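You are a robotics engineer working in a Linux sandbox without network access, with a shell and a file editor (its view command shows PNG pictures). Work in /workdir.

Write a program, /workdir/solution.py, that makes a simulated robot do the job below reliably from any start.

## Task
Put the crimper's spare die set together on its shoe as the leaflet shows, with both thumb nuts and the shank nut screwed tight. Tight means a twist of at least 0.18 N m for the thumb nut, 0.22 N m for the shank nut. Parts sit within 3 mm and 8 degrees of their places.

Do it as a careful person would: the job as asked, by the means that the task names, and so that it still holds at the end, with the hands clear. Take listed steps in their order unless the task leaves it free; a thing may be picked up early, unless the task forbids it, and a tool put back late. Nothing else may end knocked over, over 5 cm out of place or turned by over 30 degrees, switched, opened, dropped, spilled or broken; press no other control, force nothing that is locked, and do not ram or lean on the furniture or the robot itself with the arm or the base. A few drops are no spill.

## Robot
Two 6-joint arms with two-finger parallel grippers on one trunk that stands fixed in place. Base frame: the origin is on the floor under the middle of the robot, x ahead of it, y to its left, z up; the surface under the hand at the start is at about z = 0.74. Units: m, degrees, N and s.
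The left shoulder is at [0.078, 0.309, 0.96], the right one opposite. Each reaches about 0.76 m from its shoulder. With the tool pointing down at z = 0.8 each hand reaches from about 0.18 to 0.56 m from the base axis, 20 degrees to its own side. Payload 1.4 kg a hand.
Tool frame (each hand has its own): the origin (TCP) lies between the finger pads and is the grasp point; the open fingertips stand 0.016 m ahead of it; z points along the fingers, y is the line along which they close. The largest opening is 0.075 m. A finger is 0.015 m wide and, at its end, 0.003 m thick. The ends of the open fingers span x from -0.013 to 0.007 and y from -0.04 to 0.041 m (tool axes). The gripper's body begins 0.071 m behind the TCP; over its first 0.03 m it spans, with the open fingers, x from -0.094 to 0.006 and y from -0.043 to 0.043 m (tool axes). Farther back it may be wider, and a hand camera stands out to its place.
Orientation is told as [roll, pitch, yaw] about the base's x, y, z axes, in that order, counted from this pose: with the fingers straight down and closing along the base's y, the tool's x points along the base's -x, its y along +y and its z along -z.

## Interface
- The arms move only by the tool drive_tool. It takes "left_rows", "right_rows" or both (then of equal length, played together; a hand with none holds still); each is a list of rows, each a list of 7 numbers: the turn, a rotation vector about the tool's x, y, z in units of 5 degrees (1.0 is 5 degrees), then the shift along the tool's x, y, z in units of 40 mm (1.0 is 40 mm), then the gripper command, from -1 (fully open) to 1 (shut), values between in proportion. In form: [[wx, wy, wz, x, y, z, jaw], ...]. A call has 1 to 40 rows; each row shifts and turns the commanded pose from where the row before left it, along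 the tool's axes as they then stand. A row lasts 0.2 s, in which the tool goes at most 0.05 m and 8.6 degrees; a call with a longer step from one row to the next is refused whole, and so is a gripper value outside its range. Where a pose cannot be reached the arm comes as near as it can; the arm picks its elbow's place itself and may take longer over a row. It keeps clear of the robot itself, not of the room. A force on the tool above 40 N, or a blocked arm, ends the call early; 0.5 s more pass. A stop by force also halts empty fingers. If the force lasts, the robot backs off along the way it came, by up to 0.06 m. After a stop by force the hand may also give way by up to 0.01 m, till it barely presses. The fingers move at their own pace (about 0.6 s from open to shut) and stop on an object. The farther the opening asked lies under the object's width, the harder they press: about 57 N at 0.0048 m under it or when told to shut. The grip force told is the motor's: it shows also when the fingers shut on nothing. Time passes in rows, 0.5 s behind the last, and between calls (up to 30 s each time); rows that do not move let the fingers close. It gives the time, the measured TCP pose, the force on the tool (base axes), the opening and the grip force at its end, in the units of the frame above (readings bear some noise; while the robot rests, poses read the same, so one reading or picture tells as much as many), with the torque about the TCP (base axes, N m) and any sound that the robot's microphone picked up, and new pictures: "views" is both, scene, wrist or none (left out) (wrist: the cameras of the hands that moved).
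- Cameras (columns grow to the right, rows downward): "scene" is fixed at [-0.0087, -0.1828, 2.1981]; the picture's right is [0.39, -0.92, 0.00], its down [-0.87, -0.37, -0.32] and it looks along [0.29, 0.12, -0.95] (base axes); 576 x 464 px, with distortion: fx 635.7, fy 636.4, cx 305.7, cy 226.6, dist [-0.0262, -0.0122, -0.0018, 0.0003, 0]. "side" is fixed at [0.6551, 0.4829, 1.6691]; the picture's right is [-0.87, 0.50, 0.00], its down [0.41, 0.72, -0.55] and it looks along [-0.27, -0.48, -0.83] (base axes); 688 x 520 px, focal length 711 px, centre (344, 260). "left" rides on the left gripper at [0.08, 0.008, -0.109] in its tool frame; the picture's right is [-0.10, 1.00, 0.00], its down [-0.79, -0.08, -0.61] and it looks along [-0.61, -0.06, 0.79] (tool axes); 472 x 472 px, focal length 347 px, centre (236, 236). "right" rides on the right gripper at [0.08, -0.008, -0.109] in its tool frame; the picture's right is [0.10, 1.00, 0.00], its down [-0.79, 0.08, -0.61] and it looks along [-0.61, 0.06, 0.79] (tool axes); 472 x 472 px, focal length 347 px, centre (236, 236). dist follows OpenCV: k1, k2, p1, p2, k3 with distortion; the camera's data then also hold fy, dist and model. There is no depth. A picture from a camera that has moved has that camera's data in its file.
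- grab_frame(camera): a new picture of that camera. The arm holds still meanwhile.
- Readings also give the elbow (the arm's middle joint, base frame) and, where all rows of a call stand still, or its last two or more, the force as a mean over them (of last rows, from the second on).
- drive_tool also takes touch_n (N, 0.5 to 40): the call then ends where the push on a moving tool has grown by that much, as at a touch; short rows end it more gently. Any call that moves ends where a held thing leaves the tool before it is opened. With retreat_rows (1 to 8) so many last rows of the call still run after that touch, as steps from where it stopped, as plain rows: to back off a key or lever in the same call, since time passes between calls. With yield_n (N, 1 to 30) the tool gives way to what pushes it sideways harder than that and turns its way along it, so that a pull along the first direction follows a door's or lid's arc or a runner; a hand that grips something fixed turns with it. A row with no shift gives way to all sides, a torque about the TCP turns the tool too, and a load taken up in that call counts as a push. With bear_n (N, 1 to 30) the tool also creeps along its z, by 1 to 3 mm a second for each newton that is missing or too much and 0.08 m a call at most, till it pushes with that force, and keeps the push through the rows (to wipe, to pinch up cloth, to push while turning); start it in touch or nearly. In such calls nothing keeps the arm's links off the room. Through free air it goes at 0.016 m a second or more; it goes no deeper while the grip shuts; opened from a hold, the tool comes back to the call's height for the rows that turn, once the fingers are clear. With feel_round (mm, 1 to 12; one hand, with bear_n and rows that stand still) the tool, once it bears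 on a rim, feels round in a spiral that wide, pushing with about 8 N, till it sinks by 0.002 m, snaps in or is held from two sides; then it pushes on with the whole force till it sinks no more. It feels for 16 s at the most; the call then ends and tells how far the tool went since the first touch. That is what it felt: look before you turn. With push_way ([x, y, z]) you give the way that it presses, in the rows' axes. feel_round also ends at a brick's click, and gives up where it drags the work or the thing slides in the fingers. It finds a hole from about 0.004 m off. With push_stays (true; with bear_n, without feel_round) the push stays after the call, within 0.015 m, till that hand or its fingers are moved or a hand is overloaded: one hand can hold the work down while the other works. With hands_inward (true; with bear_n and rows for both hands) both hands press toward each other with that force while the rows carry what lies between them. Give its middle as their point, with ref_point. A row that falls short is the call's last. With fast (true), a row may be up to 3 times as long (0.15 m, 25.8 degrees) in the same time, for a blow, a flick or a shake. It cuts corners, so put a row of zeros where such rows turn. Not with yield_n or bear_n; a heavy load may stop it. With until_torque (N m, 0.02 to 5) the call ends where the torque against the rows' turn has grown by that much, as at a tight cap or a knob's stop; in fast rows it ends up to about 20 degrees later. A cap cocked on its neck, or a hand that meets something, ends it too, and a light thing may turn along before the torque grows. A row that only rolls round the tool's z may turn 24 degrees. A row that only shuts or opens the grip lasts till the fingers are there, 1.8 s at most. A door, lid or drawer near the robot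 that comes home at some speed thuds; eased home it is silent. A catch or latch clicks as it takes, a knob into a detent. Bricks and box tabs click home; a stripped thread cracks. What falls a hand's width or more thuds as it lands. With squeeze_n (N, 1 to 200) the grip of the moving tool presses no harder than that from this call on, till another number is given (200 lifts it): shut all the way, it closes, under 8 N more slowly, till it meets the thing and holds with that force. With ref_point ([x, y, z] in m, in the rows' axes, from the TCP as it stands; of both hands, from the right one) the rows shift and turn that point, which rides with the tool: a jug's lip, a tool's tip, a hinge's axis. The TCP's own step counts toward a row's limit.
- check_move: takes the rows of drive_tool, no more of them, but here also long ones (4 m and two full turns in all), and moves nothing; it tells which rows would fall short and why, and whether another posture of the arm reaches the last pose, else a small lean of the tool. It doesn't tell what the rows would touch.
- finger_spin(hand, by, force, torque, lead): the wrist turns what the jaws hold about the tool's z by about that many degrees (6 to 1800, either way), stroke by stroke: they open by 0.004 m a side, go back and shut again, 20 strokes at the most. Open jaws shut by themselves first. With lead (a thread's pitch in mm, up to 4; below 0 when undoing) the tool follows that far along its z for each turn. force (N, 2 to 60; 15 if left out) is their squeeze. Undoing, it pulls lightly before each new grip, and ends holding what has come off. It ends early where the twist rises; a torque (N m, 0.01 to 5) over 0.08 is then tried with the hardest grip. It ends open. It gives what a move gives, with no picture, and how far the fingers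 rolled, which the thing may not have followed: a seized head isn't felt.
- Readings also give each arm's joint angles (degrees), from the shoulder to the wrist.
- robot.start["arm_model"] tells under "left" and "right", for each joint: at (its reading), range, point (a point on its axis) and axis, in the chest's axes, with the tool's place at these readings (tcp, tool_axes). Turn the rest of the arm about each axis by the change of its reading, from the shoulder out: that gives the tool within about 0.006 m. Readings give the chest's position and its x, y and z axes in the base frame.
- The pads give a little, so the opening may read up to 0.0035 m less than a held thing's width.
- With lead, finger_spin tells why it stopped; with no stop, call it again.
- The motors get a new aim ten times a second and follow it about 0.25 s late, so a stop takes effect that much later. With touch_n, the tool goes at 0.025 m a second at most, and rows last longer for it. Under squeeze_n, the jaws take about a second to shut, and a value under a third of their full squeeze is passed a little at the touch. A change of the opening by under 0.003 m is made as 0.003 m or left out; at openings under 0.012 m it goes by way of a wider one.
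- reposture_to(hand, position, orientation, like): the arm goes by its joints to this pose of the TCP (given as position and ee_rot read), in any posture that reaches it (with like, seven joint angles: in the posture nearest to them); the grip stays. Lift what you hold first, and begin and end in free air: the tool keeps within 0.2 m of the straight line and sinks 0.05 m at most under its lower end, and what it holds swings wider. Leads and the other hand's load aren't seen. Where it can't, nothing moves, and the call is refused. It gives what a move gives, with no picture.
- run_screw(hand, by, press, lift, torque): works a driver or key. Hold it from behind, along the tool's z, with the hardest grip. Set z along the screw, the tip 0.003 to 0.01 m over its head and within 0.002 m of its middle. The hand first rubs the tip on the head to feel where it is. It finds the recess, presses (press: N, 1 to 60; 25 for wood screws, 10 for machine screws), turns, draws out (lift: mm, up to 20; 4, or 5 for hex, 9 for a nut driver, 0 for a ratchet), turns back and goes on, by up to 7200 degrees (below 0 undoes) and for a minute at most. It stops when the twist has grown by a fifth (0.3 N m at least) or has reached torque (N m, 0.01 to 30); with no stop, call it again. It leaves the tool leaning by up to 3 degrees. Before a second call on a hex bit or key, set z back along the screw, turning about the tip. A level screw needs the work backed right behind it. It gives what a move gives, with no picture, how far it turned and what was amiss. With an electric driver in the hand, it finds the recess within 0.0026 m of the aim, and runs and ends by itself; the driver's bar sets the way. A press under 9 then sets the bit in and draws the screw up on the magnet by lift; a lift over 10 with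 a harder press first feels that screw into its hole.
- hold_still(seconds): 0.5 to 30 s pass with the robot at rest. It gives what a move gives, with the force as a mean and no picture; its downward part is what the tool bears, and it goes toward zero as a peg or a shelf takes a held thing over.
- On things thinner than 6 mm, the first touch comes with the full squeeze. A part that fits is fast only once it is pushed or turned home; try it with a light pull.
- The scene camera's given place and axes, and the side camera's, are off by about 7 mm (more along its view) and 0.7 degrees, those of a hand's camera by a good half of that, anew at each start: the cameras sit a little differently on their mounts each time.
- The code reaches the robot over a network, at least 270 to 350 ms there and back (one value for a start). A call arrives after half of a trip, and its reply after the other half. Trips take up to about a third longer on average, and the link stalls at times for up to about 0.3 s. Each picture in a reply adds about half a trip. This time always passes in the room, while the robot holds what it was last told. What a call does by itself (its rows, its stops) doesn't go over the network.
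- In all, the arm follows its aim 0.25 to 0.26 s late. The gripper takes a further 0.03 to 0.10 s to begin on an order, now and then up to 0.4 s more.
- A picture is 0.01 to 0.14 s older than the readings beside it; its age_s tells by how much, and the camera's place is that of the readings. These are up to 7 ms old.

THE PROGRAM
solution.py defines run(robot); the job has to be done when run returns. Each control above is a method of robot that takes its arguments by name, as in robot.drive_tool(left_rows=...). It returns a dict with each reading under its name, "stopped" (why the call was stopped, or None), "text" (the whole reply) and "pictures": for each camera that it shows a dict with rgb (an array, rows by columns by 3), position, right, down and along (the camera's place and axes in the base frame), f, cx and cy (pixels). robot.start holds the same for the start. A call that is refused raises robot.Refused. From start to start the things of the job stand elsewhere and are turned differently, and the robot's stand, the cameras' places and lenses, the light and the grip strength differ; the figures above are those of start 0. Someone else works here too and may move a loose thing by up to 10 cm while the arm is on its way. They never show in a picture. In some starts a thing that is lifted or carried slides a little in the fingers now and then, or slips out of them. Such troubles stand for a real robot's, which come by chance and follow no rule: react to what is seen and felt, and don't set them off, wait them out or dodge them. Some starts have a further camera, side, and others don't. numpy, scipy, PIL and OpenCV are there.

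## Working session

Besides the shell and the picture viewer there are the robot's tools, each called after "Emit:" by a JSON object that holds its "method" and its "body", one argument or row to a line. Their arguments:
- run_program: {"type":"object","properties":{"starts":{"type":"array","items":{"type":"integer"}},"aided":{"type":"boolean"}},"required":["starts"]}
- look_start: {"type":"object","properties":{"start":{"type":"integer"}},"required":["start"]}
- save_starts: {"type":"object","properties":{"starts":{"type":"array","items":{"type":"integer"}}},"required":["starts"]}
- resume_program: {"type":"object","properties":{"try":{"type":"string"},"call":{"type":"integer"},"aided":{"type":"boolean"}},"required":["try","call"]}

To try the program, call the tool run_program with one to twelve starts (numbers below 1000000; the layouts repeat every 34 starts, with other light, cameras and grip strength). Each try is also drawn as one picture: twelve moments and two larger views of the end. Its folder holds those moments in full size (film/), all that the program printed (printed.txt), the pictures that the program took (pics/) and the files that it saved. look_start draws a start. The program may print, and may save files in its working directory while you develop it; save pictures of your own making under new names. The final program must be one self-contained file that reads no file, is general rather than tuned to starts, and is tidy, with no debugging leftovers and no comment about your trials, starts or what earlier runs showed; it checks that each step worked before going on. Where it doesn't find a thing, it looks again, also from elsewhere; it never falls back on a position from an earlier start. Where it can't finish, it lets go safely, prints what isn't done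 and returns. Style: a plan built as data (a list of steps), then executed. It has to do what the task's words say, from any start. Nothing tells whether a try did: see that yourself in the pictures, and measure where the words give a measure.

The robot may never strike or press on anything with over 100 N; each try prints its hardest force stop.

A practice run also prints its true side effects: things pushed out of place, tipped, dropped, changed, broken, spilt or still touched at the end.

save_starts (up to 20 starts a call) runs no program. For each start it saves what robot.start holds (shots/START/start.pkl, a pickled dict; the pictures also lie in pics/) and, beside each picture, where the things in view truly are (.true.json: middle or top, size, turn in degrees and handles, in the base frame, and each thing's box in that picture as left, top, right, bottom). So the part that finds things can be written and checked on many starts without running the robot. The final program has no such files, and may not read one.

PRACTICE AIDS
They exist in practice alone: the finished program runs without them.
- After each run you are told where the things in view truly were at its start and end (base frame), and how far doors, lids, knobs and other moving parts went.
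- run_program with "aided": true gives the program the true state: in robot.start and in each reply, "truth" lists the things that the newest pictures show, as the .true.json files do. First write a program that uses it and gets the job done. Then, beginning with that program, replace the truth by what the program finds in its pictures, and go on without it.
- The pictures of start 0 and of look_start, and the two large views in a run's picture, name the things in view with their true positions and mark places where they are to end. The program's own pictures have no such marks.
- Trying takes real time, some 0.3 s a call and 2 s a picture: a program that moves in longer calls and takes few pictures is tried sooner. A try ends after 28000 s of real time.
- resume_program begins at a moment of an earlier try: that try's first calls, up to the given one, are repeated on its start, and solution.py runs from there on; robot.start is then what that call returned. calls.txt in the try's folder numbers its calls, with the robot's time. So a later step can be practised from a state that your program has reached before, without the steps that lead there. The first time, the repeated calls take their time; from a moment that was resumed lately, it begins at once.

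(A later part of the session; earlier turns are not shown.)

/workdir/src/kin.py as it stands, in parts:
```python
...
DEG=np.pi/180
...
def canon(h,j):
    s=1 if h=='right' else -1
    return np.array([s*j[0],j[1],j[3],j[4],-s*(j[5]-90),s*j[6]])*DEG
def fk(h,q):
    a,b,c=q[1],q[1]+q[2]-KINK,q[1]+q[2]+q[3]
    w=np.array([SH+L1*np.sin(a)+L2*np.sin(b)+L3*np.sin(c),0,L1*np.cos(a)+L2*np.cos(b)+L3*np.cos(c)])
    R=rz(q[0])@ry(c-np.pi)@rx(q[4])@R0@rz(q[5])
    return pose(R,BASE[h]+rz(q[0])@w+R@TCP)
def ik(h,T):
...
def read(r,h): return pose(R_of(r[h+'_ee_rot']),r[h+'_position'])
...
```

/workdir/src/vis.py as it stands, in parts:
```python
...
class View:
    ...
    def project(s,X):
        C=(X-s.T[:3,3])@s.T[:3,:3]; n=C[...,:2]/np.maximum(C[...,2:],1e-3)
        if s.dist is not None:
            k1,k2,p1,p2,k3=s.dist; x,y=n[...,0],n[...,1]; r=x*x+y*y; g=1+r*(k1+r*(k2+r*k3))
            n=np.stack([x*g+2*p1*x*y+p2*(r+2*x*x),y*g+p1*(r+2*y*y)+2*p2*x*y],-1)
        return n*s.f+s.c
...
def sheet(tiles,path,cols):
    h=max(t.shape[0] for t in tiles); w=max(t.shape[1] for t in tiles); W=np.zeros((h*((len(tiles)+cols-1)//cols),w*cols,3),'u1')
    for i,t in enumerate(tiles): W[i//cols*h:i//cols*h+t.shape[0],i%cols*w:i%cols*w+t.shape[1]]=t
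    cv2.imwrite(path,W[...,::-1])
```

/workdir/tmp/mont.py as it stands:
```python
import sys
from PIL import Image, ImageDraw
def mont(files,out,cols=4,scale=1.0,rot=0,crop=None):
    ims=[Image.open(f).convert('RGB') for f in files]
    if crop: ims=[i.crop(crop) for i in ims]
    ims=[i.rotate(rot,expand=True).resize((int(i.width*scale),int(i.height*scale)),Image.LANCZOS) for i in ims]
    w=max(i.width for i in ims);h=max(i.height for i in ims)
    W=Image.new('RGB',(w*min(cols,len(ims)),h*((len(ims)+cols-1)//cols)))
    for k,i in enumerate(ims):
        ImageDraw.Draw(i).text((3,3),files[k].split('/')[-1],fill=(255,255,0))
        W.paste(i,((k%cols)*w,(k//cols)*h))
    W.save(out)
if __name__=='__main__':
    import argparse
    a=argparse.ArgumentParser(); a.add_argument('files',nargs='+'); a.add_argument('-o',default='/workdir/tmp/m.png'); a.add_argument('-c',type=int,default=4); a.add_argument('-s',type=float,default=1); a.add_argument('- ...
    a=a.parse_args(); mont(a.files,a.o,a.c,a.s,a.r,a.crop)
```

```bash
cd /workdir && head -c 2500 tmp/tab.txt; ls tmp
```

```text
== curling punch
0 [0.255, -0.007, 0.763] y-169 t0 z[0.74, 0.787]
1 [0.365, 0.441, 0.763] y-167 t0 z[0.74, 0.787]
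2 [0.436, 0.059, 0.763] y64 t0 z[0.74, 0.787]
3 [0.439, 0.086, 0.763] y91 t0 z[0.74, 0.787]
4 [0.43, 0.174, 0.763] y-154 t0 z[0.74, 0.787]
5 [0.427, 0.177, 0.763] y99 t0 z[0.74, 0.787]
6 [0.676, 0.366, 0.763] y-139 t0 z[0.74, 0.787]
7 [0.547, 0.334, 0.763] y71 t0 z[0.74, 0.787]
8 [0.43, 0.175, 0.763] y-173 t0 z[0.74, 0.787]
9 [0.472, 0.095, 0.763] y-149 t0 z[0.74, 0.787]
10 [0.577, 0.037, 0.763] y163 t0 z[0.74, 0.787]
11 [0.369, 0.047, 0.763] y133 t0 z[0.74, 0.787]
12 [0.447, 0.01, 0.763] y177 t0 z[0.74, 0.787]
13 [0.506, 0.279, 0.763] y110 t0 z[0.74, 0.787]
14 [0.303, 0.003, 0.763] y-126 t0 z[0.74, 0.787]
15 [0.48, 0.279, 0.763] y123 t0 z[0.74, 0.787]
16 [0.42, 0.352, 0.763] y-123 t0 z[0.74, 0.787]
17 [0.409, 0.408, 0.763] y34 t0 z[0.74, 0.787]
18 [0.287, 0.132, 0.763] y166 t0 z[0.74, 0.787]
19 [0.516, 0.31, 0.763] y-86 t0 z[0.74, 0.787]
20 [0.37, 0.119, 0.763] y-1 t0 z[0.74, 0.787]
21 [0.273, 0.216, 0.763] y148 t0 z[0.74, 0.787]
22 [0.417, 0.507, 0.763] y95 t0 z[0.74, 0.787]
23 [0.527, 0.255, 0.763] y-49 t0 z[0.74, 0.787]
24 [0.526, 0.202, 0.763] y17 t0 z[0.74, 0.787]
25 [0.602, 0.347, 0.763] y141 t0 z[0.74, 0.787]
26 [0.417, 0.146, 0.763] y62 t0 z[0.74, 0.787]
27 [0.684, 0.348, 0.763] y-121 t0 z[0.74, 0.787]
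28 [0.551, 0.221, 0.763] y7 t0 z[0.74, 0.787]
29 [0.338, 0.103, 0.763] y145 t0 z[0.74, 0.787]
30 [0.335, 0.036, 0.763] y-53 t0 z[0.74, 0.787]
31 [0.709, 0.348, 0.763] y178 t0 z[0.74, 0.787]
32 [0.281, -0.058, 0.763] y-10 t0 z[0.74, 0.787]
33 [0.613, 0.213, 0.763] y5 t0 z[0.74, 0.787]
== die block
0 [0.33, -0.025, 0.751] y-141 t0 z[0.74, 0.763]
1 [0.408, -0.36, 0.751] y138 t0 z[0.74, 0.763]
2 [0.41, -0.247, 0.751] y178 t0 z[0.74, 0.763]
3 [0.347, -0.258, 0.751] y4 t0 z[0.74, 0.763]
4 [0.533, -0.476, 0.751] y67 t0 z[0.74, 0.763]
5 [0.512, -0.22, 0.759] y-19 t0 z[0.748, 0.771]
6 [0.522, -0.073, 0.759] y115 t0 z[0.748, 0.771]
7 [0.298, -0.362, 0.757] y107 t14 z[0.74, 0.774]
8 [0.284, -0.272, 0.757] y111 t14 z[0.74, 0.773]
9 [0.318, -0.113, 0.751] y106 t0 z[0.74, 0.763]
10 [0.582, -0.034, 0.751] y-173 t0 z[0.74, 0.763]
11 [0.642, 0.077, 0.751] y126 t0 z[0.74, 0.763]
12 [0.586, -0.236, 0.759] y-152 t0 z[0.748, 0.771]
13 [0.292, -0.31, 0.751] y-156 t0 z[0.74, 0.763]
14 [0.314, -0.082, 0.751] y-131 t0 z[0.74, 0.763]
15 [0.48, -0.264, 0.759] y83 t0 z[0.748, 0.771]
16 [0.285, -0.239, 0.751] y-23 t0 z[0.74, 0.763]
17 [0.457, -0.112, 0.756] y59 t18 a.png
b.png
d1.py
d2.py
d3.py
fr.py
m.png
mont.py
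tab.py
tab.txt
```

```bash
cd /workdir && python tmp/mont.py runs/005_start0/pics/0{04,06,09,12,15,18,54,56,59,62,65,68}_*.png -c 4 -s 0.8 -r 180 -o tmp/m.png; cat tmp/fr.py; sed -n 1,40p runs/005_start0/solution.py; python - <<'E'
import json
for t in json.load(open('shots/0/pics/000_scene.true.json'))['things']: print({k:v for k,v in t.items() if k!='box'})
E
```

```text
import sys; sys.path.insert(0,'/workdir/src')
from kin import *
import pickle
np.set_printoptions(linewidth=200,suppress=True,precision=2)
import matplotlib
import sys; sys.path.insert(0,'/workdir/src')
from kin import *
import time
def run(robot):
    print('real',time.time())
    d=Dev(robot)
    rng=np.random.default_rng(0)
    park={'left':pose(Rtool(40,0),[0.22,0.45,1.0]),'right':pose(Rtool(-40,0),[0.22,-0.45,1.0])}
    for h in park: d.go(h,park[h])
    robot.grab_frame(camera='scene')
    for h,s in (('right',-1),('left',1)):
        for (x,y,z,yaw,tilt) in [(0.35,0.3,0.95,0,0),(0.42,0.3,0.93,0,-15),(0.45,0.2,0.9,-30,0),(0.42,0.1,0.9,-40,0),(0.42,0.05,0.9,-10,15),(0.45,0.0,0.9,-30,20),
               (0.35,0.2,0.9,-80,0),(0.35,0.25,0.9,60,0),(0.3,0.1,0.92,-20,-15),(0.45,0.3,0.9,-90,-10),(0.4,0.15,0.9,30,10),(0.5,0.25,0.9,0,20),(0.36,0.1,0.88,-30,0)]:
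            d.go(h,pose(Rtool(yaw*s,tilt),[x,y*s,z]),views='wrist')
        if h=='right':
            q0=ik(h,d.cmd[h])
            for k in [1,2,3,4,5,6,5,4,3,2,1,0,-1,-2,-3,-4,-5,-6,-5,-4,-3,-2,-1,0,1,2]:
                d.goq(h,q0+k*0.3*DEG*np.array([1,1,-1,1,1,1]),views='wrist' if k%3==0 else 'none')
        d.go(h,park[h])
    d.save()
    print('real',time.time())
{'name': 'die block', 'centre': [0.33, -0.025, 0.751], 'size': [0.04, 0.036, 0.023], 'yaw': -141.0, 'tilt': 0, 'foot_top_z': [0.74, 0.763]}
{'name': 'die clamp', 'centre': [0.293, -0.155, 0.745], 'size': [0.036, 0.028, 0.01], 'yaw': 105.0, 'tilt': 0, 'foot_top_z': [0.74, 0.75]}
{'name': 'guide pillar', 'centre': [0.374, 0.202, 0.794], 'size': [0.016, 0.016, 0.093], 'yaw': -85.0, 'tilt': 0, 'foot_top_z': [0.748, 0.841]}
{'name': 'die spring', 'centre': [0.651, 0.165, 0.762], 'size': [0.027, 0.025, 0.045], 'yaw': 100.0, 'tilt': 0, 'foot_top_z': [0.74, 0.785]}
{'name': 'die clamp', 'centre': [0.252, -0.231, 0.745], 'size': [0.036, 0.028, 0.01], 'yaw': -107.0, 'tilt': 0, 'foot_top_z': [0.74, 0.75]}
{'name': 'guide pillar', 'centre': [0.381, 0.112, 0.794], 'size': [0.016, 0.016, 0.093], 'yaw': -85.0, 'tilt': 0, 'foot_top_z': [0.748, 0.841]}
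{'name': 'die spring', 'centre': [0.455, 0.068, 0.762], 'size': [0.027, 0.025, 0.045], 'yaw': 119.0, 'tilt': 0, 'foot_top_z': [0.74, 0.785]}
{'name': 'strip stop pin', 'centre': [0.434, 0.267, 0.753], 'size': [0.014, 0.014, 0.027], 'yaw': 73.0, 'tilt': 0, 'foot_top_z': [0.74, 0.767]}
{'name': 'punch plate', 'centre': [0.528, -0.388, 0.763], 'size': [0.192, 0.04, 0.02], 'yaw': 100.0, 'tilt': 8, 'foot_top_z': [0.74, 0.787]}
{'name': 'curling punch', 'centre': [0.255, -0.007, 0.763], 'size': [0.016, 0.016, 0.047], 'yaw': -169.0, 'tilt': 0, 'foot_top_z': [0.74, 0.787]}
{'name': 'thumb nut', 'centre': [0.351, -0.1, 0.747], 'size': [0.025, 0.025, 0.014], 'yaw': -93.0, 'tilt': 0, 'foot_top_z': [0.74, 0.754]}
{'name': 'thumb nut', 'centre': [0.386, -0.542, 0.747], 'size': [0.025, 0.025, 0.014], 'yaw': 0.0, 'tilt': 0, 'foot_top_z': [0.74, 0.754]}
{'name': 'shank nut', 'centre': [0.254, -0.439, 0.757], 'size': [0.034, 0.034, 0.043], 'yaw': -132.0, 'tilt': 92, 'foot_top_z': [0.739, 0.775]}
{'name': 'die parts board', 'centre': [0.372, -0.345, 0.744], 'size': [0.21, 0.15, 0.008], 'yaw': -90.0, 'tilt': 0, 'foot_top_z': [0.74, 0.748]}
{'name': 'pin holder', 'centre': [0.338, 0.154, 0.754], 'size': [0.15, 0.13, 0.028], 'yaw': -85.0, 'tilt': 0, 'foot_top_z': [0.74, 0.768]}
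{'name': 'plate rest', 'centre': [0.529, -0.329, 0.747], 'size': [0.14, 0.056, 0.014], 'yaw': -86.0, 'tilt': 0, 'foot_top_z': [0.74, 0.754]}
```

View /workdir/tmp/m.png

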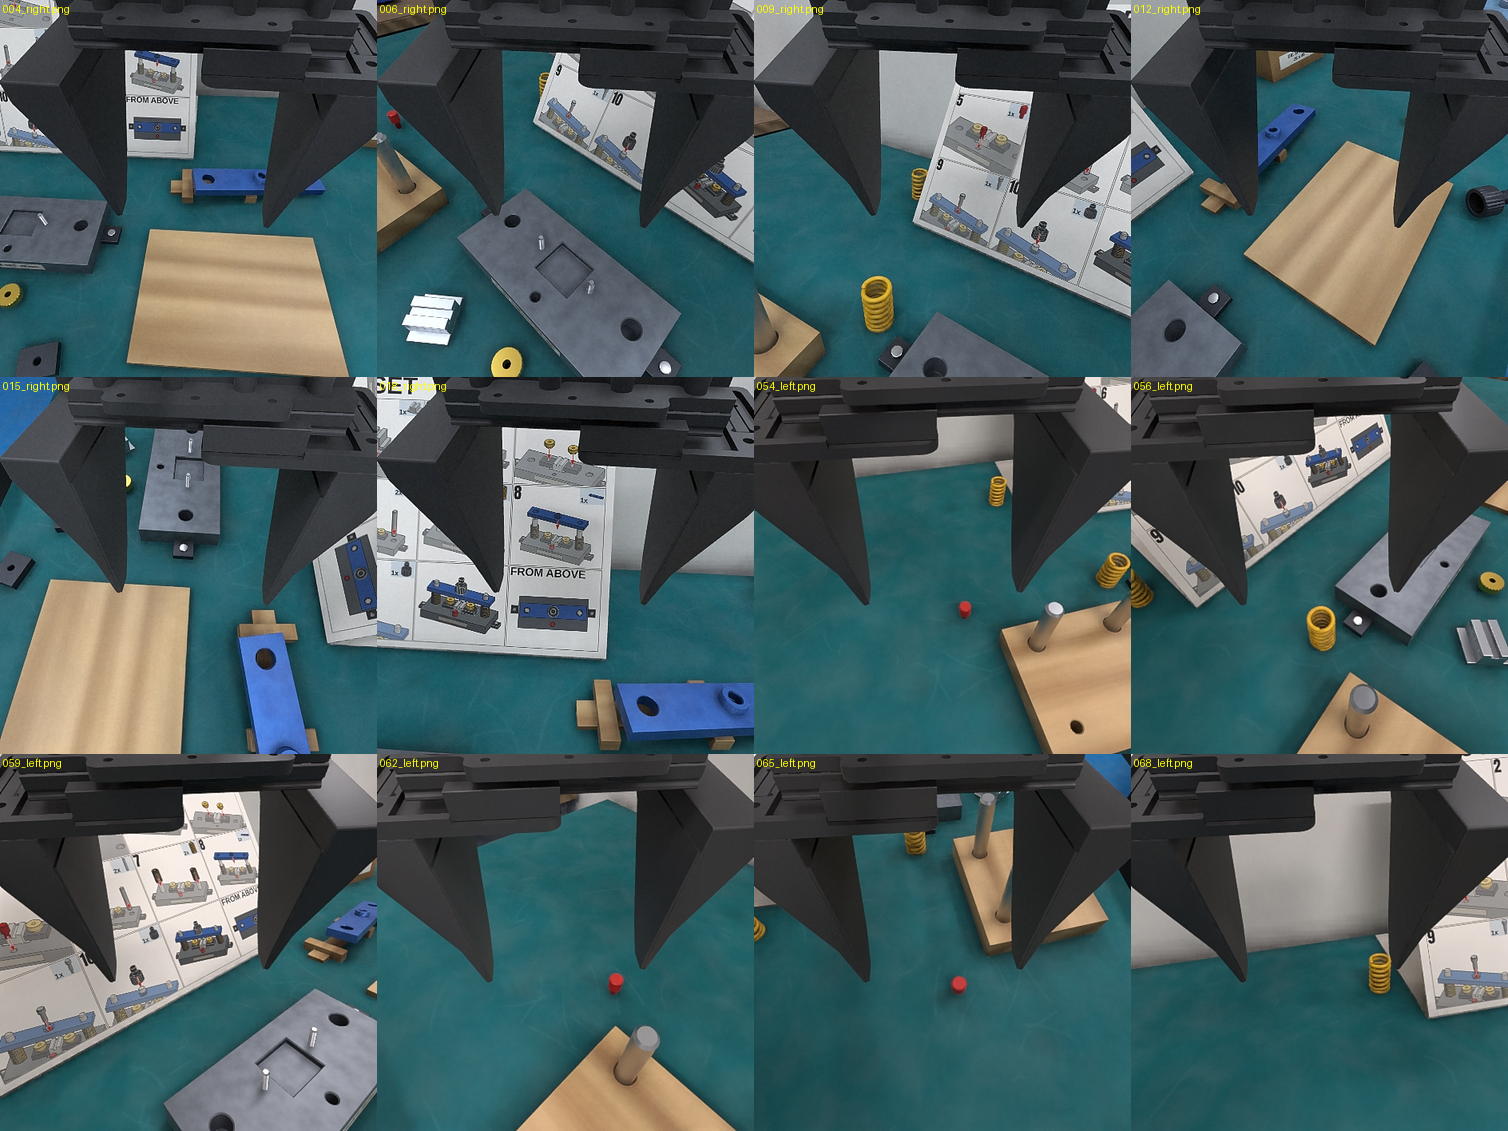

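```bash
cd /workdir && cat > tmp/fr.py <<'E'
import sys; sys.path.insert(0,'/workdir/src')
from kin import *
import pickle
np.set_printoptions(linewidth=200,suppress=True,precision=2)
for run in ['005_start0','005_start2','005_start8','005_start29','006_start29','006_start8']:
    log=pickle.load(open(f'runs/{run}/log.pkl','rb'))
    for h in('right','left'):
        Q=[];E=[];S=[]
        prev=canon(h,log[0][2][h+'_joint angles'])
        for hh,q,r in log[1:]:
            if hh!=h or q is None: continue
            m=canon(h,r[h+'_joint angles']); m=ik(h,read(r,h)) if 0 else m
            d=(m-prev)/DEG; prev=m
            Q.append(q);E.append((m-q)/DEG);S.append(d)
        Q,E,S=map(np.array,(Q,E,S))
        out=[]
        for j in range(6):
            k=np.abs(S[:,j])>1.0
            if k.sum()<5: out.append('-'); continue
            A=np.c_[np.ones(k.sum()),-np.sign(S[k,j])]
            c=np.linalg.lstsq(A,E[k,j],rcond=None)[0]
            out.append('%5.2f %4.2f (%.2f)'%(c[0],c[1],np.std(E[k,j]-A@c)))
        print(run,h[0],len(Q),' | '.join(out))
log=pickle.load(open(f'runs/005_start2/log.pkl','rb'))
h='right'
for hh,q,r in log[1:]:
    if hh==h and q is not None:
        m=canon(h,r[h+'_joint angles'])
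        print((q/DEG),(m-q)/DEG,(ik(h,read(r,h))-m)/DEG, r[h+'_contact_force'],r[h+'_wrist_torque'])
E
python tmp/fr.py
```

```text
005_start0 r 40  0.01 0.09 (0.15) | -0.09 0.79 (0.28) |  0.27 0.63 (0.30) | -0.00 0.39 (0.22) |  0.06 0.37 (0.08) |  0.06 0.32 (0.13)
005_start0 l 14 -0.11 0.29 (0.14) |  0.09 0.69 (0.22) | -0.12 0.44 (0.36) |  0.15 0.26 (0.27) | -0.00 0.33 (0.13) | -0.09 0.38 (0.17)
005_start2 r 40 -0.05 0.22 (0.09) |  0.02 0.73 (0.24) | -0.01 0.39 (0.42) |  0.01 0.26 (0.30) |  0.08 0.40 (0.11) |  0.07 0.39 (0.14)
005_start2 l 14 -0.08 0.19 (0.12) | -0.03 0.70 (0.24) |  0.14 0.39 (0.33) | -0.09 0.39 (0.21) |  0.03 0.41 (0.09) | -0.02 0.43 (0.16)
005_start8 r 40  0.04 0.17 (0.21) |  0.17 0.56 (0.31) | -0.03 0.30 (0.51) | -0.06 0.16 (0.38) |  0.02 0.31 (0.10) |  0.13 0.29 (0.22)
005_start8 l 14 -0.06 0.33 (0.16) |  0.02 0.61 (0.40) |  0.09 0.45 (0.41) |  0.18 0.51 (0.28) | -0.00 0.33 (0.10) | -0.02 0.38 (0.17)
005_start29 r 40  0.00 0.17 (0.08) |  0.03 0.73 (0.23) |  0.00 0.53 (0.26) |  0.02 0.46 (0.27) |  0.03 0.40 (0.08) |  0.09 0.43 (0.12)
005_start29 l 14 -0.02 0.21 (0.10) |  0.06 0.77 (0.22) |  0.07 0.58 (0.28) |  0.05 0.44 (0.22) | -0.07 0.41 (0.11) | -0.08 0.42 (0.13)
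006_start29 r 69 -0.01 0.22 (0.14) | -0.06 0.67 (0.35) | -0.32 0.45 (0.84) |  0.46 0.45 (1.03) |  0.08 0.48 (0.30) |  0.11 0.47 (0.14)
006_start29 l 81  0.03 0.21 (0.10) | -0.09 0.65 (0.20) |  0.10 0.53 (0.21) |  0.07 0.51 (0.22) |  0.09 0.42 (0.18) | -0.09 0.51 (0.15)
006_start8 r 77 -0.01 0.42 (0.27) | -0.18 0.81 (0.95) | -2.41 -0.05 (1.87) |  2.56 0.43 (1.40) | -0.01 0.39 (0.15) |  0.07 0.43 (0.29)
006_start8 l 52 -0.18 0.24 (0.19) | -0.27 0.73 (0.38) |  0.26 0.53 (0.63) |  0.05 0.41 (0.40) |  0.10 0.34 (0.12) | -0.08 0.36 (0.21)
[-42.62  -1.79 101.82  79.97   0.    -2.62] [ 0.22  0.79 -1.12  0.23 -0.2   0.52] [-0.05 -0.02  0.07 -0.06  0.   -0.05] [0.3, 0.5, 0.9] [-0.02, 0.01, 0.01]
[ 0.   13.87 95.8  70.32  0.    0.  ] [-0.3  -0.77  1.   -0.12  0.3  -0.3 ] [ 0.01  0.07 -0.03 -0.04 -0.    0.11] [-1.5, 0.0, -0.1] [-0.01, 0.0, 0.0]
[ 15.91  41.17  66.79  72.05   0.   -14.09] [-0.31 -1.07  0.71 -0.45  0.2   0.29] [ 0.05 -0.01  0.01 -0.08  0.02 -0.05] [-1.6, -0.9, 0.3] [0.02, -0.01, -0.06]
[30.11 43.96 62.02 74.03  0.   -9.89] [-0.01 -0.76  0.18 -0.13  0.4  -0.11] [-0.05  0.11 -0.18  0.03  0.03  0.05] [-0.1, -0.5, -0.3] [0.02, 0.03, -0.01]
[34.8  34.73 76.54 55.05 -6.23 24.05] [-0.3   0.97 -0.34  0.45  0.53 -0.35] [ 0.06  0.15 -0.26  0.14 -0.04  0.04] [1.4, -0.1, 0.4] [0.0, 0.02, 0.01]
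[37.81 42.92 63.64 53.61 -2.66  7.35] [-0.31 -0.72  0.66 -0.21 -0.34  0.45] [-0.04  0.07 -0.09  0.13  0.06 -0.04] [-1.7, -1.3, -0.2] [0.0, 0.0, -0.03]
[ 25.74  15.25 105.66  59.08   0.   -54.26] [ 0.26  0.65  0.34 -0.78 -0.5   0.56] [ 0.04  0.05  0.03 -0.06  0.04  0.04] [0.9, 1.0, 0.2] [-0.01, 0.01, -0.01]
[  2.15  11.49 110.38  58.13   0.    62.15] [ 0.15  0.71 -0.18  0.07 -0.3  -0.35] [ 0.04  0.07 -0.15  0.01  0.02 -0.06] [1.0, 0.8, -0.1] [0.03, 0.03, 0.03]
[35.58 32.98 80.05 81.44  3.99 15.07] [-0.28 -0.48  0.05 -0.14 -0.39  0.73] [-0.04  0.1  -0.06  0.02  0.01 -0.04] [-1.1, 0.0, -0.7] [0.0, 0.0, 0.02]
[ 10.52  30.37  86.61  64.86  -9.83 -79.32] [ 0.18  0.93 -0.71  0.44  0.43  0.42] [-0.02  0.05 -0.01 -0.01  0.01 -0.06] [1.2, 0.3, 0.4] [0.05, -0.03, 0.0]
[22.03 23.82 92.88 57.11 -7.87 51.6 ] [-0.43  1.08 -0.58  0.59 -0.23 -0.5 ] [-0.09 -0.01 -0.07 -0.01  0.07 -0.08] [0.3, -0.2, 0.3] [0.0, -0.02, 0.03]
[ 6.72 30.62 83.7  45.81 -2.29  6.31] [ 0.08 -0.42 -0.3   0.49 -0.41  0.59] [-0.05  0.09 -0.17  0.04  0.09 -0.09] [-0.4, -0.3, 0.5] [-0.02, 0.0, -0.01]
[33.29 32.15 86.13 61.72  0.    3.29] [-0.29 -0.75 -0.43 -0.22 -0.1   0.41] [ 0.    0.05 -0.07  0.03 -0.09  0.  ] [0.0, 0.4, -0.6] [0.01, 0.03, -0.02]
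[33.59 32.45 85.83 62.02  0.3   3.59] [-0.19 -0.95  0.27 -0.32 -0.5   0.11] [-0.08 -0.    0.02 -0.11  0.05  0.02] [-0.7, -0.5, 0.1] [0.01, -0.02, 0.03]
[33.89 32.75 85.53 62.32  0.6   3.89] [-0.39 -0.85  0.47 -0.22 -0.4  -0.09] [ 0.07  0.01  0.01 -0.03 -0.   -0.03] [-1.4, -1.3, 0.5] [-0.01, -0.03, 0.0]
[34.19 33.05 85.23 62.62  0.9   4.19] [-0.39 -0.85  0.57 -0.32 -0.3  -0.29] [ 0.03 -0.01  0.02 -0.05  0.02  0.03] [-2.4, -0.6, 0.0] [0.02, 0.0, -0.02]
[34.49 33.35 84.93 62.92  1.2   4.49] [-0.29 -0.95  0.57 -0.52 -0.6  -0.49] [-0.08  0.02  0.01  0.02  0.03  0.02] [-0.4, -1.5, -0.4] [0.02, -0.02, -0.01]
[34.79 33.65 84.63 63.22  1.5   4.79] [-0.29 -0.55  0.37 -0.12 -0.5  -0.59] [-0.02  0.12 -0.29  0.1  -0.01  0.08] [0.1, -1.5, 0.2] [0.02, -0.01, 0.03]
[35.09 33.95 84.33 63.52  1.8   5.09] [-0.39 -0.55  0.17 -0.22 -0.3  -0.29] [ 0.03  0.1  -0.07  0.05  0.01 -0.07] [-1.0, -1.3, 0.3] [0.0, -0.03, 0.02]
[34.79 33.65 84.63 63.22  1.5   4.79] [-0.09 -0.25 -0.13 -0.02 -0.1  -0.09] [-0.07  0.06 -0.12  0.05 -0.01  0.03] [-0.5, -0.1, 0.5] [0.01, 0.04, -0.02]
[34.49 33.35 84.93 62.92  1.2   4.49] [-0.09  0.05 -0.43  0.28  0.2   0.21] [ 0.01  0.09 -0.07  0.08  0.   -0.09] [-0.7, 0.5, -0.8] [0.01, 0.04, -0.03]
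[34.19 33.05 85.23 62.62  0.9   4.19] [ 0.11  0.35 -0.63  0.48  0.3   0.51] [ 0.01  0.05 -0.14  0.1  -0.01 -0.09] [1.0, 1.3, 0.1] [0.02, 0.01, 0.0]
[33.89 32.75 85.53 62.32  0.6   3.89] [ 0.11  0.55 -0.23  0.18  0.5   0.21] [ 0.04  0.06 -0.07  0.03 -0.02 -0.06] [1.5, 1.2, -0.1] [-0.01, 0.02, -0.02]
[33.59 32.45 85.83 62.02  0.3   3.59] [ 0.11  0.85 -0.53  0.38  0.4   0.41] [ 0.06  0.03  0.01  0.02 -0.03 -0.04] [0.7, 1.1, 0.1] [-0.02, 0.03, -0.02]
[33.29 32.15 86.13 61.72  0.    3.29] [ 0.21  0.75 -0.23  0.18  0.4   0.61] [-0.09  0.03  0.06 -0.02  0.05 -0.09] [1.0, 1.6, 0.5] [-0.01, 0.02, 0.01]
[32.99 31.85 86.43 61.42 -0.3   2.99] [ 0.21  0.85 -0.43  0.28  0.5   0.41] [ 0.02  0.06 -0.07  0.1  -0.07 -0.08] [0.6, 0.7, -0.2] [0.01, 0.01, -0.02]
[32.69 31.55 86.73 61.12 -0.6   2.69] [ 0.01  0.65 -0.23  0.28  0.5   0.31] [ 0.05  0.03 -0.04  0.01  0.01  0.05] [0.7, 0.2, -1.0] [0.0, 0.0, -0.04]
[32.39 31.25 87.03 60.82 -0.9   2.39] [ 0.01  0.75 -0.33  0.18  0.5   0.41] [ 0.01  0.02 -0.06 -0.04 -0.02  0.01] [0.2, 1.4, 1.3] [0.06, -0.01, -0.01]
[32.09 30.95 87.33 60.52 -1.2   2.09] [ 0.11  1.05 -0.63  0.48  0.5   0.11] [ 0.01  0.03 -0.06  0.06 -0.01  0.01] [0.7, -0.2, -0.6] [0.04, 0.02, -0.03]
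[31.79 30.65 87.63 60.22 -1.5   1.79] [ 0.11  0.85 -0.53  0.38  0.5   0.31] [-0.02  0.12 -0.14  0.05  0.07 -0.02] [1.0, 1.2, -0.3] [0.01, 0.02, -0.01]
[31.49 30.35 87.93 59.92 -1.8   1.49] [ 0.21  1.25 -0.83  0.68  0.5   0.51] [-0.02 -0.   -0.07  0.02 -0.03  0.08] [-0.2, 0.1, 0.3] [0.05, 0.0, 0.01]
[31.79 30.65 87.63 60.22 -1.5   1.79] [ 0.01  0.85 -0.53  0.38  0.2   0.31] [ 0.04  0.07 -0.1   0.08 -0.03  0.04] [1.0, 1.7, -0.1] [0.03, 0.05, 0.0]
[32.09 30.95 87.33 60.52 -1.2   2.09] [-0.19  0.55 -0.23  0.08 -0.    0.01] [-0.01  0.03  0.06 -0.05  0.07 -0.01] [-0.5, 0.4, -0.2] [-0.03, -0.01, 0.02]
[32.39 31.25 87.03 60.82 -0.9   2.39] [-0.29  0.35  0.07  0.08 -0.3  -0.19] [-0.05  0.03 -0.1   0.12  0.09 -0.05] [-0.7, -0.5, -0.5] [0.0, 0.01, 0.01]
[32.69 31.55 86.73 61.12 -0.6   2.69] [-0.49  0.05  0.37 -0.22 -0.2  -0.49] [ 0.02 -0.07  0.01 -0.01 -0.02  0.02] [-0.9, -0.8, -0.2] [0.01, -0.01, -0.01]
[32.99 31.85 86.43 61.42 -0.3   2.99] [-0.39 -0.25  0.37 -0.22 -0.4  -0.49] [ 0.02  0.01 -0.1   0.02 -0.02  0.02] [-0.1, -0.2, 0.8] [-0.01, 0.01, 0.0]
[33.29 32.15 86.13 61.72  0.    3.29] [-0.29 -0.55  0.57 -0.42 -0.7  -0.49] [ 0.03  0.02 -0.03 -0.05 -0.02  0.03] [0.2, -0.5, 0.7] [0.02, -0.02, 0.04]
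[33.59 32.45 85.83 62.02  0.3   3.59] [-0.29 -0.55  0.37 -0.22 -0.6  -0.29] [-0.01  0.08 -0.1   0.04 -0.01 -0.01] [-0.6, -0.2, -0.2] [0.01, -0.01, 0.0]
[33.89 32.75 85.53 62.32  0.6   3.89] [-0.39 -0.55  0.37 -0.22 -0.4  -0.49] [ 0.05  0.04 -0.14  0.09 -0.09  0.05] [-1.3, -1.3, 0.7] [0.01, -0.03, 0.04]
[-42.62  -1.79 101.82  79.97   0.    -2.62] [ 0.12  0.19 -0.22 -0.27 -0.1   0.22] [-0.03  0.07 -0.03  0.05  0.01 -0.03] [0.8, -0.7, 0.6] [-0.03, -0.01, -0.01]
```

```bash
cd /workdir && cat > tmp/fr2.py <<'E'
import sys; sys.path.insert(0,'/workdir/src')
from kin import *
import pickle
np.set_printoptions(linewidth=200,suppress=True,precision=1)
for run in ['006_start8','006_start29']:
  log=pickle.load(open(f'runs/{run}/log.pkl','rb'))
  h='right';n=0
  for hh,q,r in log[1:]:
    if hh==h and q is not None:
        m=canon(h,r[h+'_joint angles']); D=read(r,h); C=fk(h,q)
        if (np.abs(m-q).max()>1.5*DEG or 'short' in r['text'] or 'reach' in r['text']) and n<9:
            n+=1
            print((q/DEG),(m-q)/DEG,(D-C)[:3,3]*1000,Rot.from_matrix(D[:3,:3]@C[:3,:3].T).as_rotvec()/DEG,r['stopped'],[k for k in r if 'reach' in k])
print(log[3][2]['pictures'].keys(), {k:v for k,v in log[0][2]['pictures']['right'].items() if k!='rgb'})
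print(log[0][2]['arm_model']['right'])
E
python tmp/fr2.py
```

```text
[  7.1 -16.4 165.1  -3.7  -0.    0. ] [-0.  -2.8 -2.9  5.2 -0.2 -0.5] [ 6.7 -0.4 15.8] [-0.3 -0.5  0.3] None ['right hand out of reach, approached as far as the arm can']
[  7.1 -32.2 150.   27.2  -0.    0. ] [ 0.1 -0.  -2.7  3.4 -0.1 -0.2] [ 0.1 -0.1 10.7] [-0.3  0.7  0.1] None []
[-42.6  -1.8 101.8  80.    0.   -2.6] [ 1.  -0.1 -2.7  2.5 -0.3  0.9] [ 2.8  2.7 12.1] [-0.4 -0.   0.2] None []
[ 33.9  10.9 111.1  58.    0.   -0. ] [-0.6 -1.1 -2.6  3.1  0.2 -0.4] [ 3.3 -0.7 16.3] [ 0.5 -0.4 -0.2] None []
[ 33.9  20.4 121.9  37.7   0.   -0. ] [-0.5 -1.7 -2.3  3.4  0.2 -0.3] [ 6.   1.4 16.2] [ 0.5 -0.4 -0.2] None []
[ 33.9  10.9 111.1  58.    0.   -0. ] [-0.6  0.8 -2.   2.1  0.2 -0.5] [ 2.8 -1.5  5.2] [-0.3  0.9 -0.1] None []
[ 39.3  -6.7 129.3  42.6 -20.4  52.7] [-0.8  0.5 -3.2  3.3  0.6 -0.8] [ 3.9 -0.6 11. ] [-0.3  0.9  0. ] None []
[ 39.3   5.1 141.7  18.4 -20.4  52.7] [-0.9 -2.6 -2.   3.7  0.5 -0.7] [ 5.3  0.  16.6] [ 0.6 -0.3 -0.1] None []
[ 39.3  -6.7 129.3  42.6 -20.4  52.7] [-0.5  0.1 -1.9  2.8  0.6 -0.5] [-0.8 -2.1  6.6] [-0.5  1.2  0.1] None []
[ 33.8  -8.5 159.1  -5.6   0.   -0. ] [ 0.2 -2.3 -2.2  4.4 -0.6 -0.1] [ 4.1  1.6 12.9] [-0.4 -0.5 -0. ] None ['right hand out of reach, approached as far as the arm can']
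[ 33.8 -23.6 145.8  22.8   0.   -0. ] [ 0.1  0.1 -1.7  2.3 -0.5 -0.2] [ 0.4 -1.   5.3] [-0.8  0.3 -0.1] None []
[-42.6  -1.8 101.8  80.    0.   -2.6] [ 0.5 -0.5 -1.7  2.  -0.3  0.9] [-0.4  3.   9.2] [-0.3  0.1 -0.4] None []
[  9.9  35.1  76.7  52.5 -19.7  50.3] [-0.1 -0.6 -2.4  3.2  0.4 -0.2] [-1.3  0.4 14.3] [0.3 0.4 0.2] None []
[  9.9  41.1  88.   35.2 -19.7  50.3] [-0.1 -1.4 -2.1  2.9  0.4 -0.2] [ 4.1  1.  19.5] [ 0.5 -0.6  0.2] None []
[  9.9  35.1  76.7  52.5 -19.7  50.3] [-0.2  0.9 -2.1  2.2  0.4 -0.2] [-0.1  0.   2.2] [0.2 1.  0.1] None []
[  6.9  22.3 100.5  22.3   0.   -0. ] [ 0.2  0.5 -2.4  2.6 -0.6  0.5] [1.7 1.3 5.5] [-0.3  0.8 -0.4] None []
[  6.9  31.5 109.5   3.9   0.   -0. ] [ 0.3 -1.9 -1.2  2.5 -0.6  0.5] [ 3.1  1.5 16.9] [-0.1 -0.7 -0.4] None []
[-42.6  -1.8 101.8  80.    0.   -2.6] [ 0.4  0.8 -2.9  1.9 -0.3  0.7] [ 3.6 -1.8  9.3] [-0.4  0.  -0.3] None []
dict_keys([]) {'position': array([ 0.2, -0.1,  1.1]), 'right': array([-0.1,  1. ,  0. ]), 'down': array([0.8, 0.1, 0.6]), 'along': array([ 0.6,  0.1, -0.8]), 'f': 347.0, 'cx': 236.0, 'cy': 236.0, 'age_s': 0.044}
{'at': [43.23, 15.05, 0.0, 89.39, 75.2, 90.08, 42.85], 'range': [[-148.0, 173.0], [-88.0, 118.0], [0.0, 0.0], [2.0, 175.0], [-88.0, 88.0], [2.0, 178.0], [-118.0, 118.0]], 'point': [[0.06, -0.3, -0.0409], [0.0746, -0.2863, 0.0], [0.0746, -0.2863, 0.0], [0.1245, -0.2393, 0.2549], [0.3083, -0.0666, 0.252], [0.3374, -0.0392, 0.1782], [0.3089, -0.0662, 0.1427]], 'axis': [[0.0, 0.0, 1.0], [-0.6849, 0.7287, 0.0], [0.0, 0.0, 0.0], [-0.6849, 0.7287, 0.0], [-0.6849, 0.7287, 0.0], [-0.7286, -0.6849, -0.0064], [0.0056, 0.0034, -1.0]], 'slides': [False, False, False, False, False, False, False], 'tcp': [0.2656, -0.066, 0.0114], 'tool_axes': [[-1.0, -0.0065, -0.0056], [-0.0065, 1.0, 0.0033], [0.0056, 0.0034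, -1.0]]}
```

```bash
cd /workdir && grep -n '==' tmp/tab.txt; sed -n '/== leaflet/,/== p/p' tmp/tab.txt | head -40; cat tmp/d2.py; python - <<'E'
import json,glob
names={}
for s in range(34):
    for f in glob.glob(f'/workdir/shots/{s}/pics/*.true.json'):
        for t in json.load(open(f))['things']: names.setdefault(t['name'],set()).add(s)
print({k:len(v) for k,v in names.items()})
E
```

```text
1:== curling punch
36:== die block
71:== die clamp
106:== die parts board
141:== die spring
176:== guide pillar
211:== leaflet
246:== pin holder
281:== plate rest
316:== punch plate
351:== shank nut
386:== strip stop pin
421:== thumb nut
== leaflet
0 
1 [0.672, 0.098, 0.873] y-88 t0 z[0.74, 1.005]
2 
3 
4 
5 
6 
7 [0.625, 0.065, 0.873] y-88 t0 z[0.74, 1.005]
8 
9 
10 
11 
12 
13 
14 
15 
16 
17 
18 
19 
20 
21 
22 
23 
24 
25 
26 
27 
28 
29 
30 
31 
32 
33 
== pin holder
import sys; sys.path.insert(0,'/workdir/src')
from dims import *
import pickle,json,glob
from PIL import Image
def top(v,z,res=0.001,x=(0.15,0.9),y=(-0.65,0.6)):
    X,Y=np.meshgrid(np.arange(x[1],x[0],-res),np.arange(y[1],y[0],-res),indexing='ij')
    uv=v.project(np.stack([X,Y,np.full_like(X,z)],-1)).astype('f4')
    return cv2.remap(v.rgb,uv,None,cv2.INTER_CUBIC)
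tiles=[]
for s in(0,2,8,29):
    f=sorted(glob.glob(f'runs/005_start{s}/pics/*_scene.png'))[1]
    P=json.load(open(f[:-3]+'json')); P['rgb']=np.array(Image.open(f).convert('RGB'))
    im=top(View(P),0.765,0.00125)
    for k in range(0,1000,80): im[:,k]=im[:,k]//2+60
    for k in range(0,600,80): im[k]=im[k]//2+60
    tiles.append(im)
sheet(tiles,'tmp/a.png',2)
{'die block': 34, 'die clamp': 34, 'guide pillar': 34, 'die spring': 34, 'strip stop pin': 34, 'punch plate': 34, 'curling punch': 34, 'thumb nut': 34, 'shank nut': 34, 'die parts board': 34, 'pin holder': 32, 'plate rest': 26, 'leaflet': 2}
```

```bash
cd /workdir && cat > tmp/d2.py <<'E'
import sys; sys.path.insert(0,'/workdir/src')
from dims import *
import pickle,json,glob
def top(v,z,res=0.001,x=(0.15,1.0),y=(-0.7,0.65)):
    X,Y=np.meshgrid(np.arange(x[1],x[0],-res),np.arange(y[1],y[0],-res),indexing='ij')
    uv=v.project(np.stack([X,Y,np.full_like(X,z)],-1)).astype('f4')
    return cv2.remap(v.rgb,uv,None,cv2.INTER_CUBIC)
tiles=[]
for s in range(int(sys.argv[1]),int(sys.argv[2])):
    st=pickle.load(open(f'shots/{s}/start.pkl','rb'))
    im=top(View(st['pictures']['scene']),0.745,0.003)
    cv2.putText(im,str(s),(5,20),0,0.7,(255,255,0),2)
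    tiles.append(im)
sheet(tiles,'tmp/a.png',4)
E
python tmp/d2.py 0 20
```

```text
(no output)
```

View /workdir/tmp/a.png

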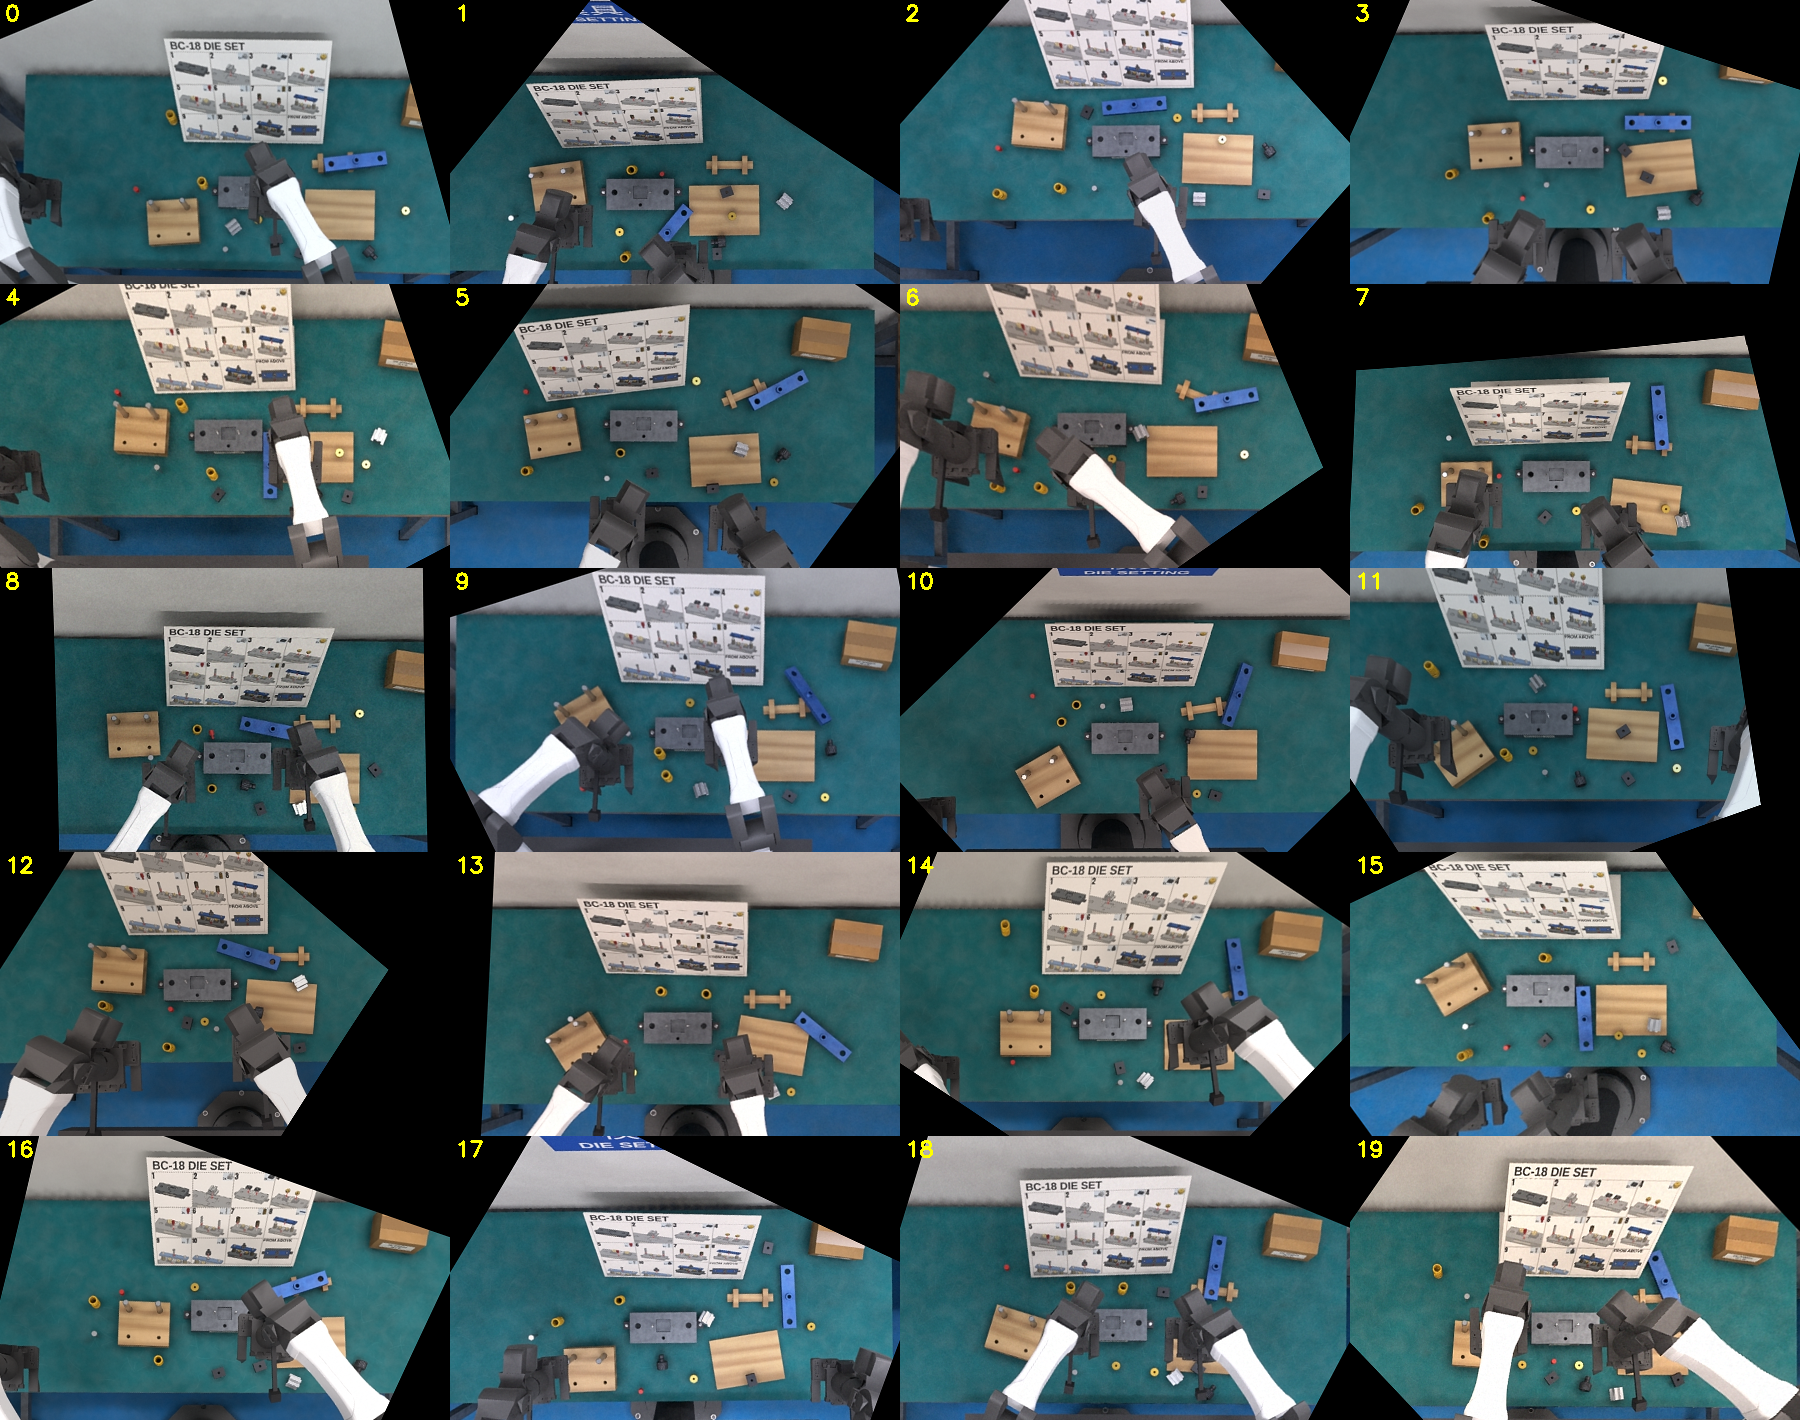

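```bash
cd /workdir && cat > tmp/f1.py <<'E'
import sys; sys.path.insert(0,'/workdir/src')
from dims import *
import pickle
log=pickle.load(open('runs/006_start29/log.pkl','rb'))
tiles=[]
J=[(h,r) for h,q,r in log if r.get('what')=='jaw']
for i in (7,10,12):
    h,r=J[i]; im=r['pictures'][h]['rgb']; print(h,r[h+'_width'])
    im=(255*(im/255.)**0.55).astype('u1'); im=cv2.resize(im[140:],None,fx=1.4,fy=1.4,interpolation=cv2.INTER_CUBIC); tiles.append(im)
for h,q,r in log:
    if r.get('what')=='hand' and len(tiles)<6:
        im=r['pictures'][h]['rgb'][::-1,::-1]; im=(255*(im/255.)**0.55).astype('u1'); tiles.append(cv2.resize(im[40:372],None,fx=1.4,fy=1.4))
sheet(tiles,'tmp/a.png',3)
E
python tmp/f1.py
```

```text
left 0.0751
left 0.0299
left 0.0082
```

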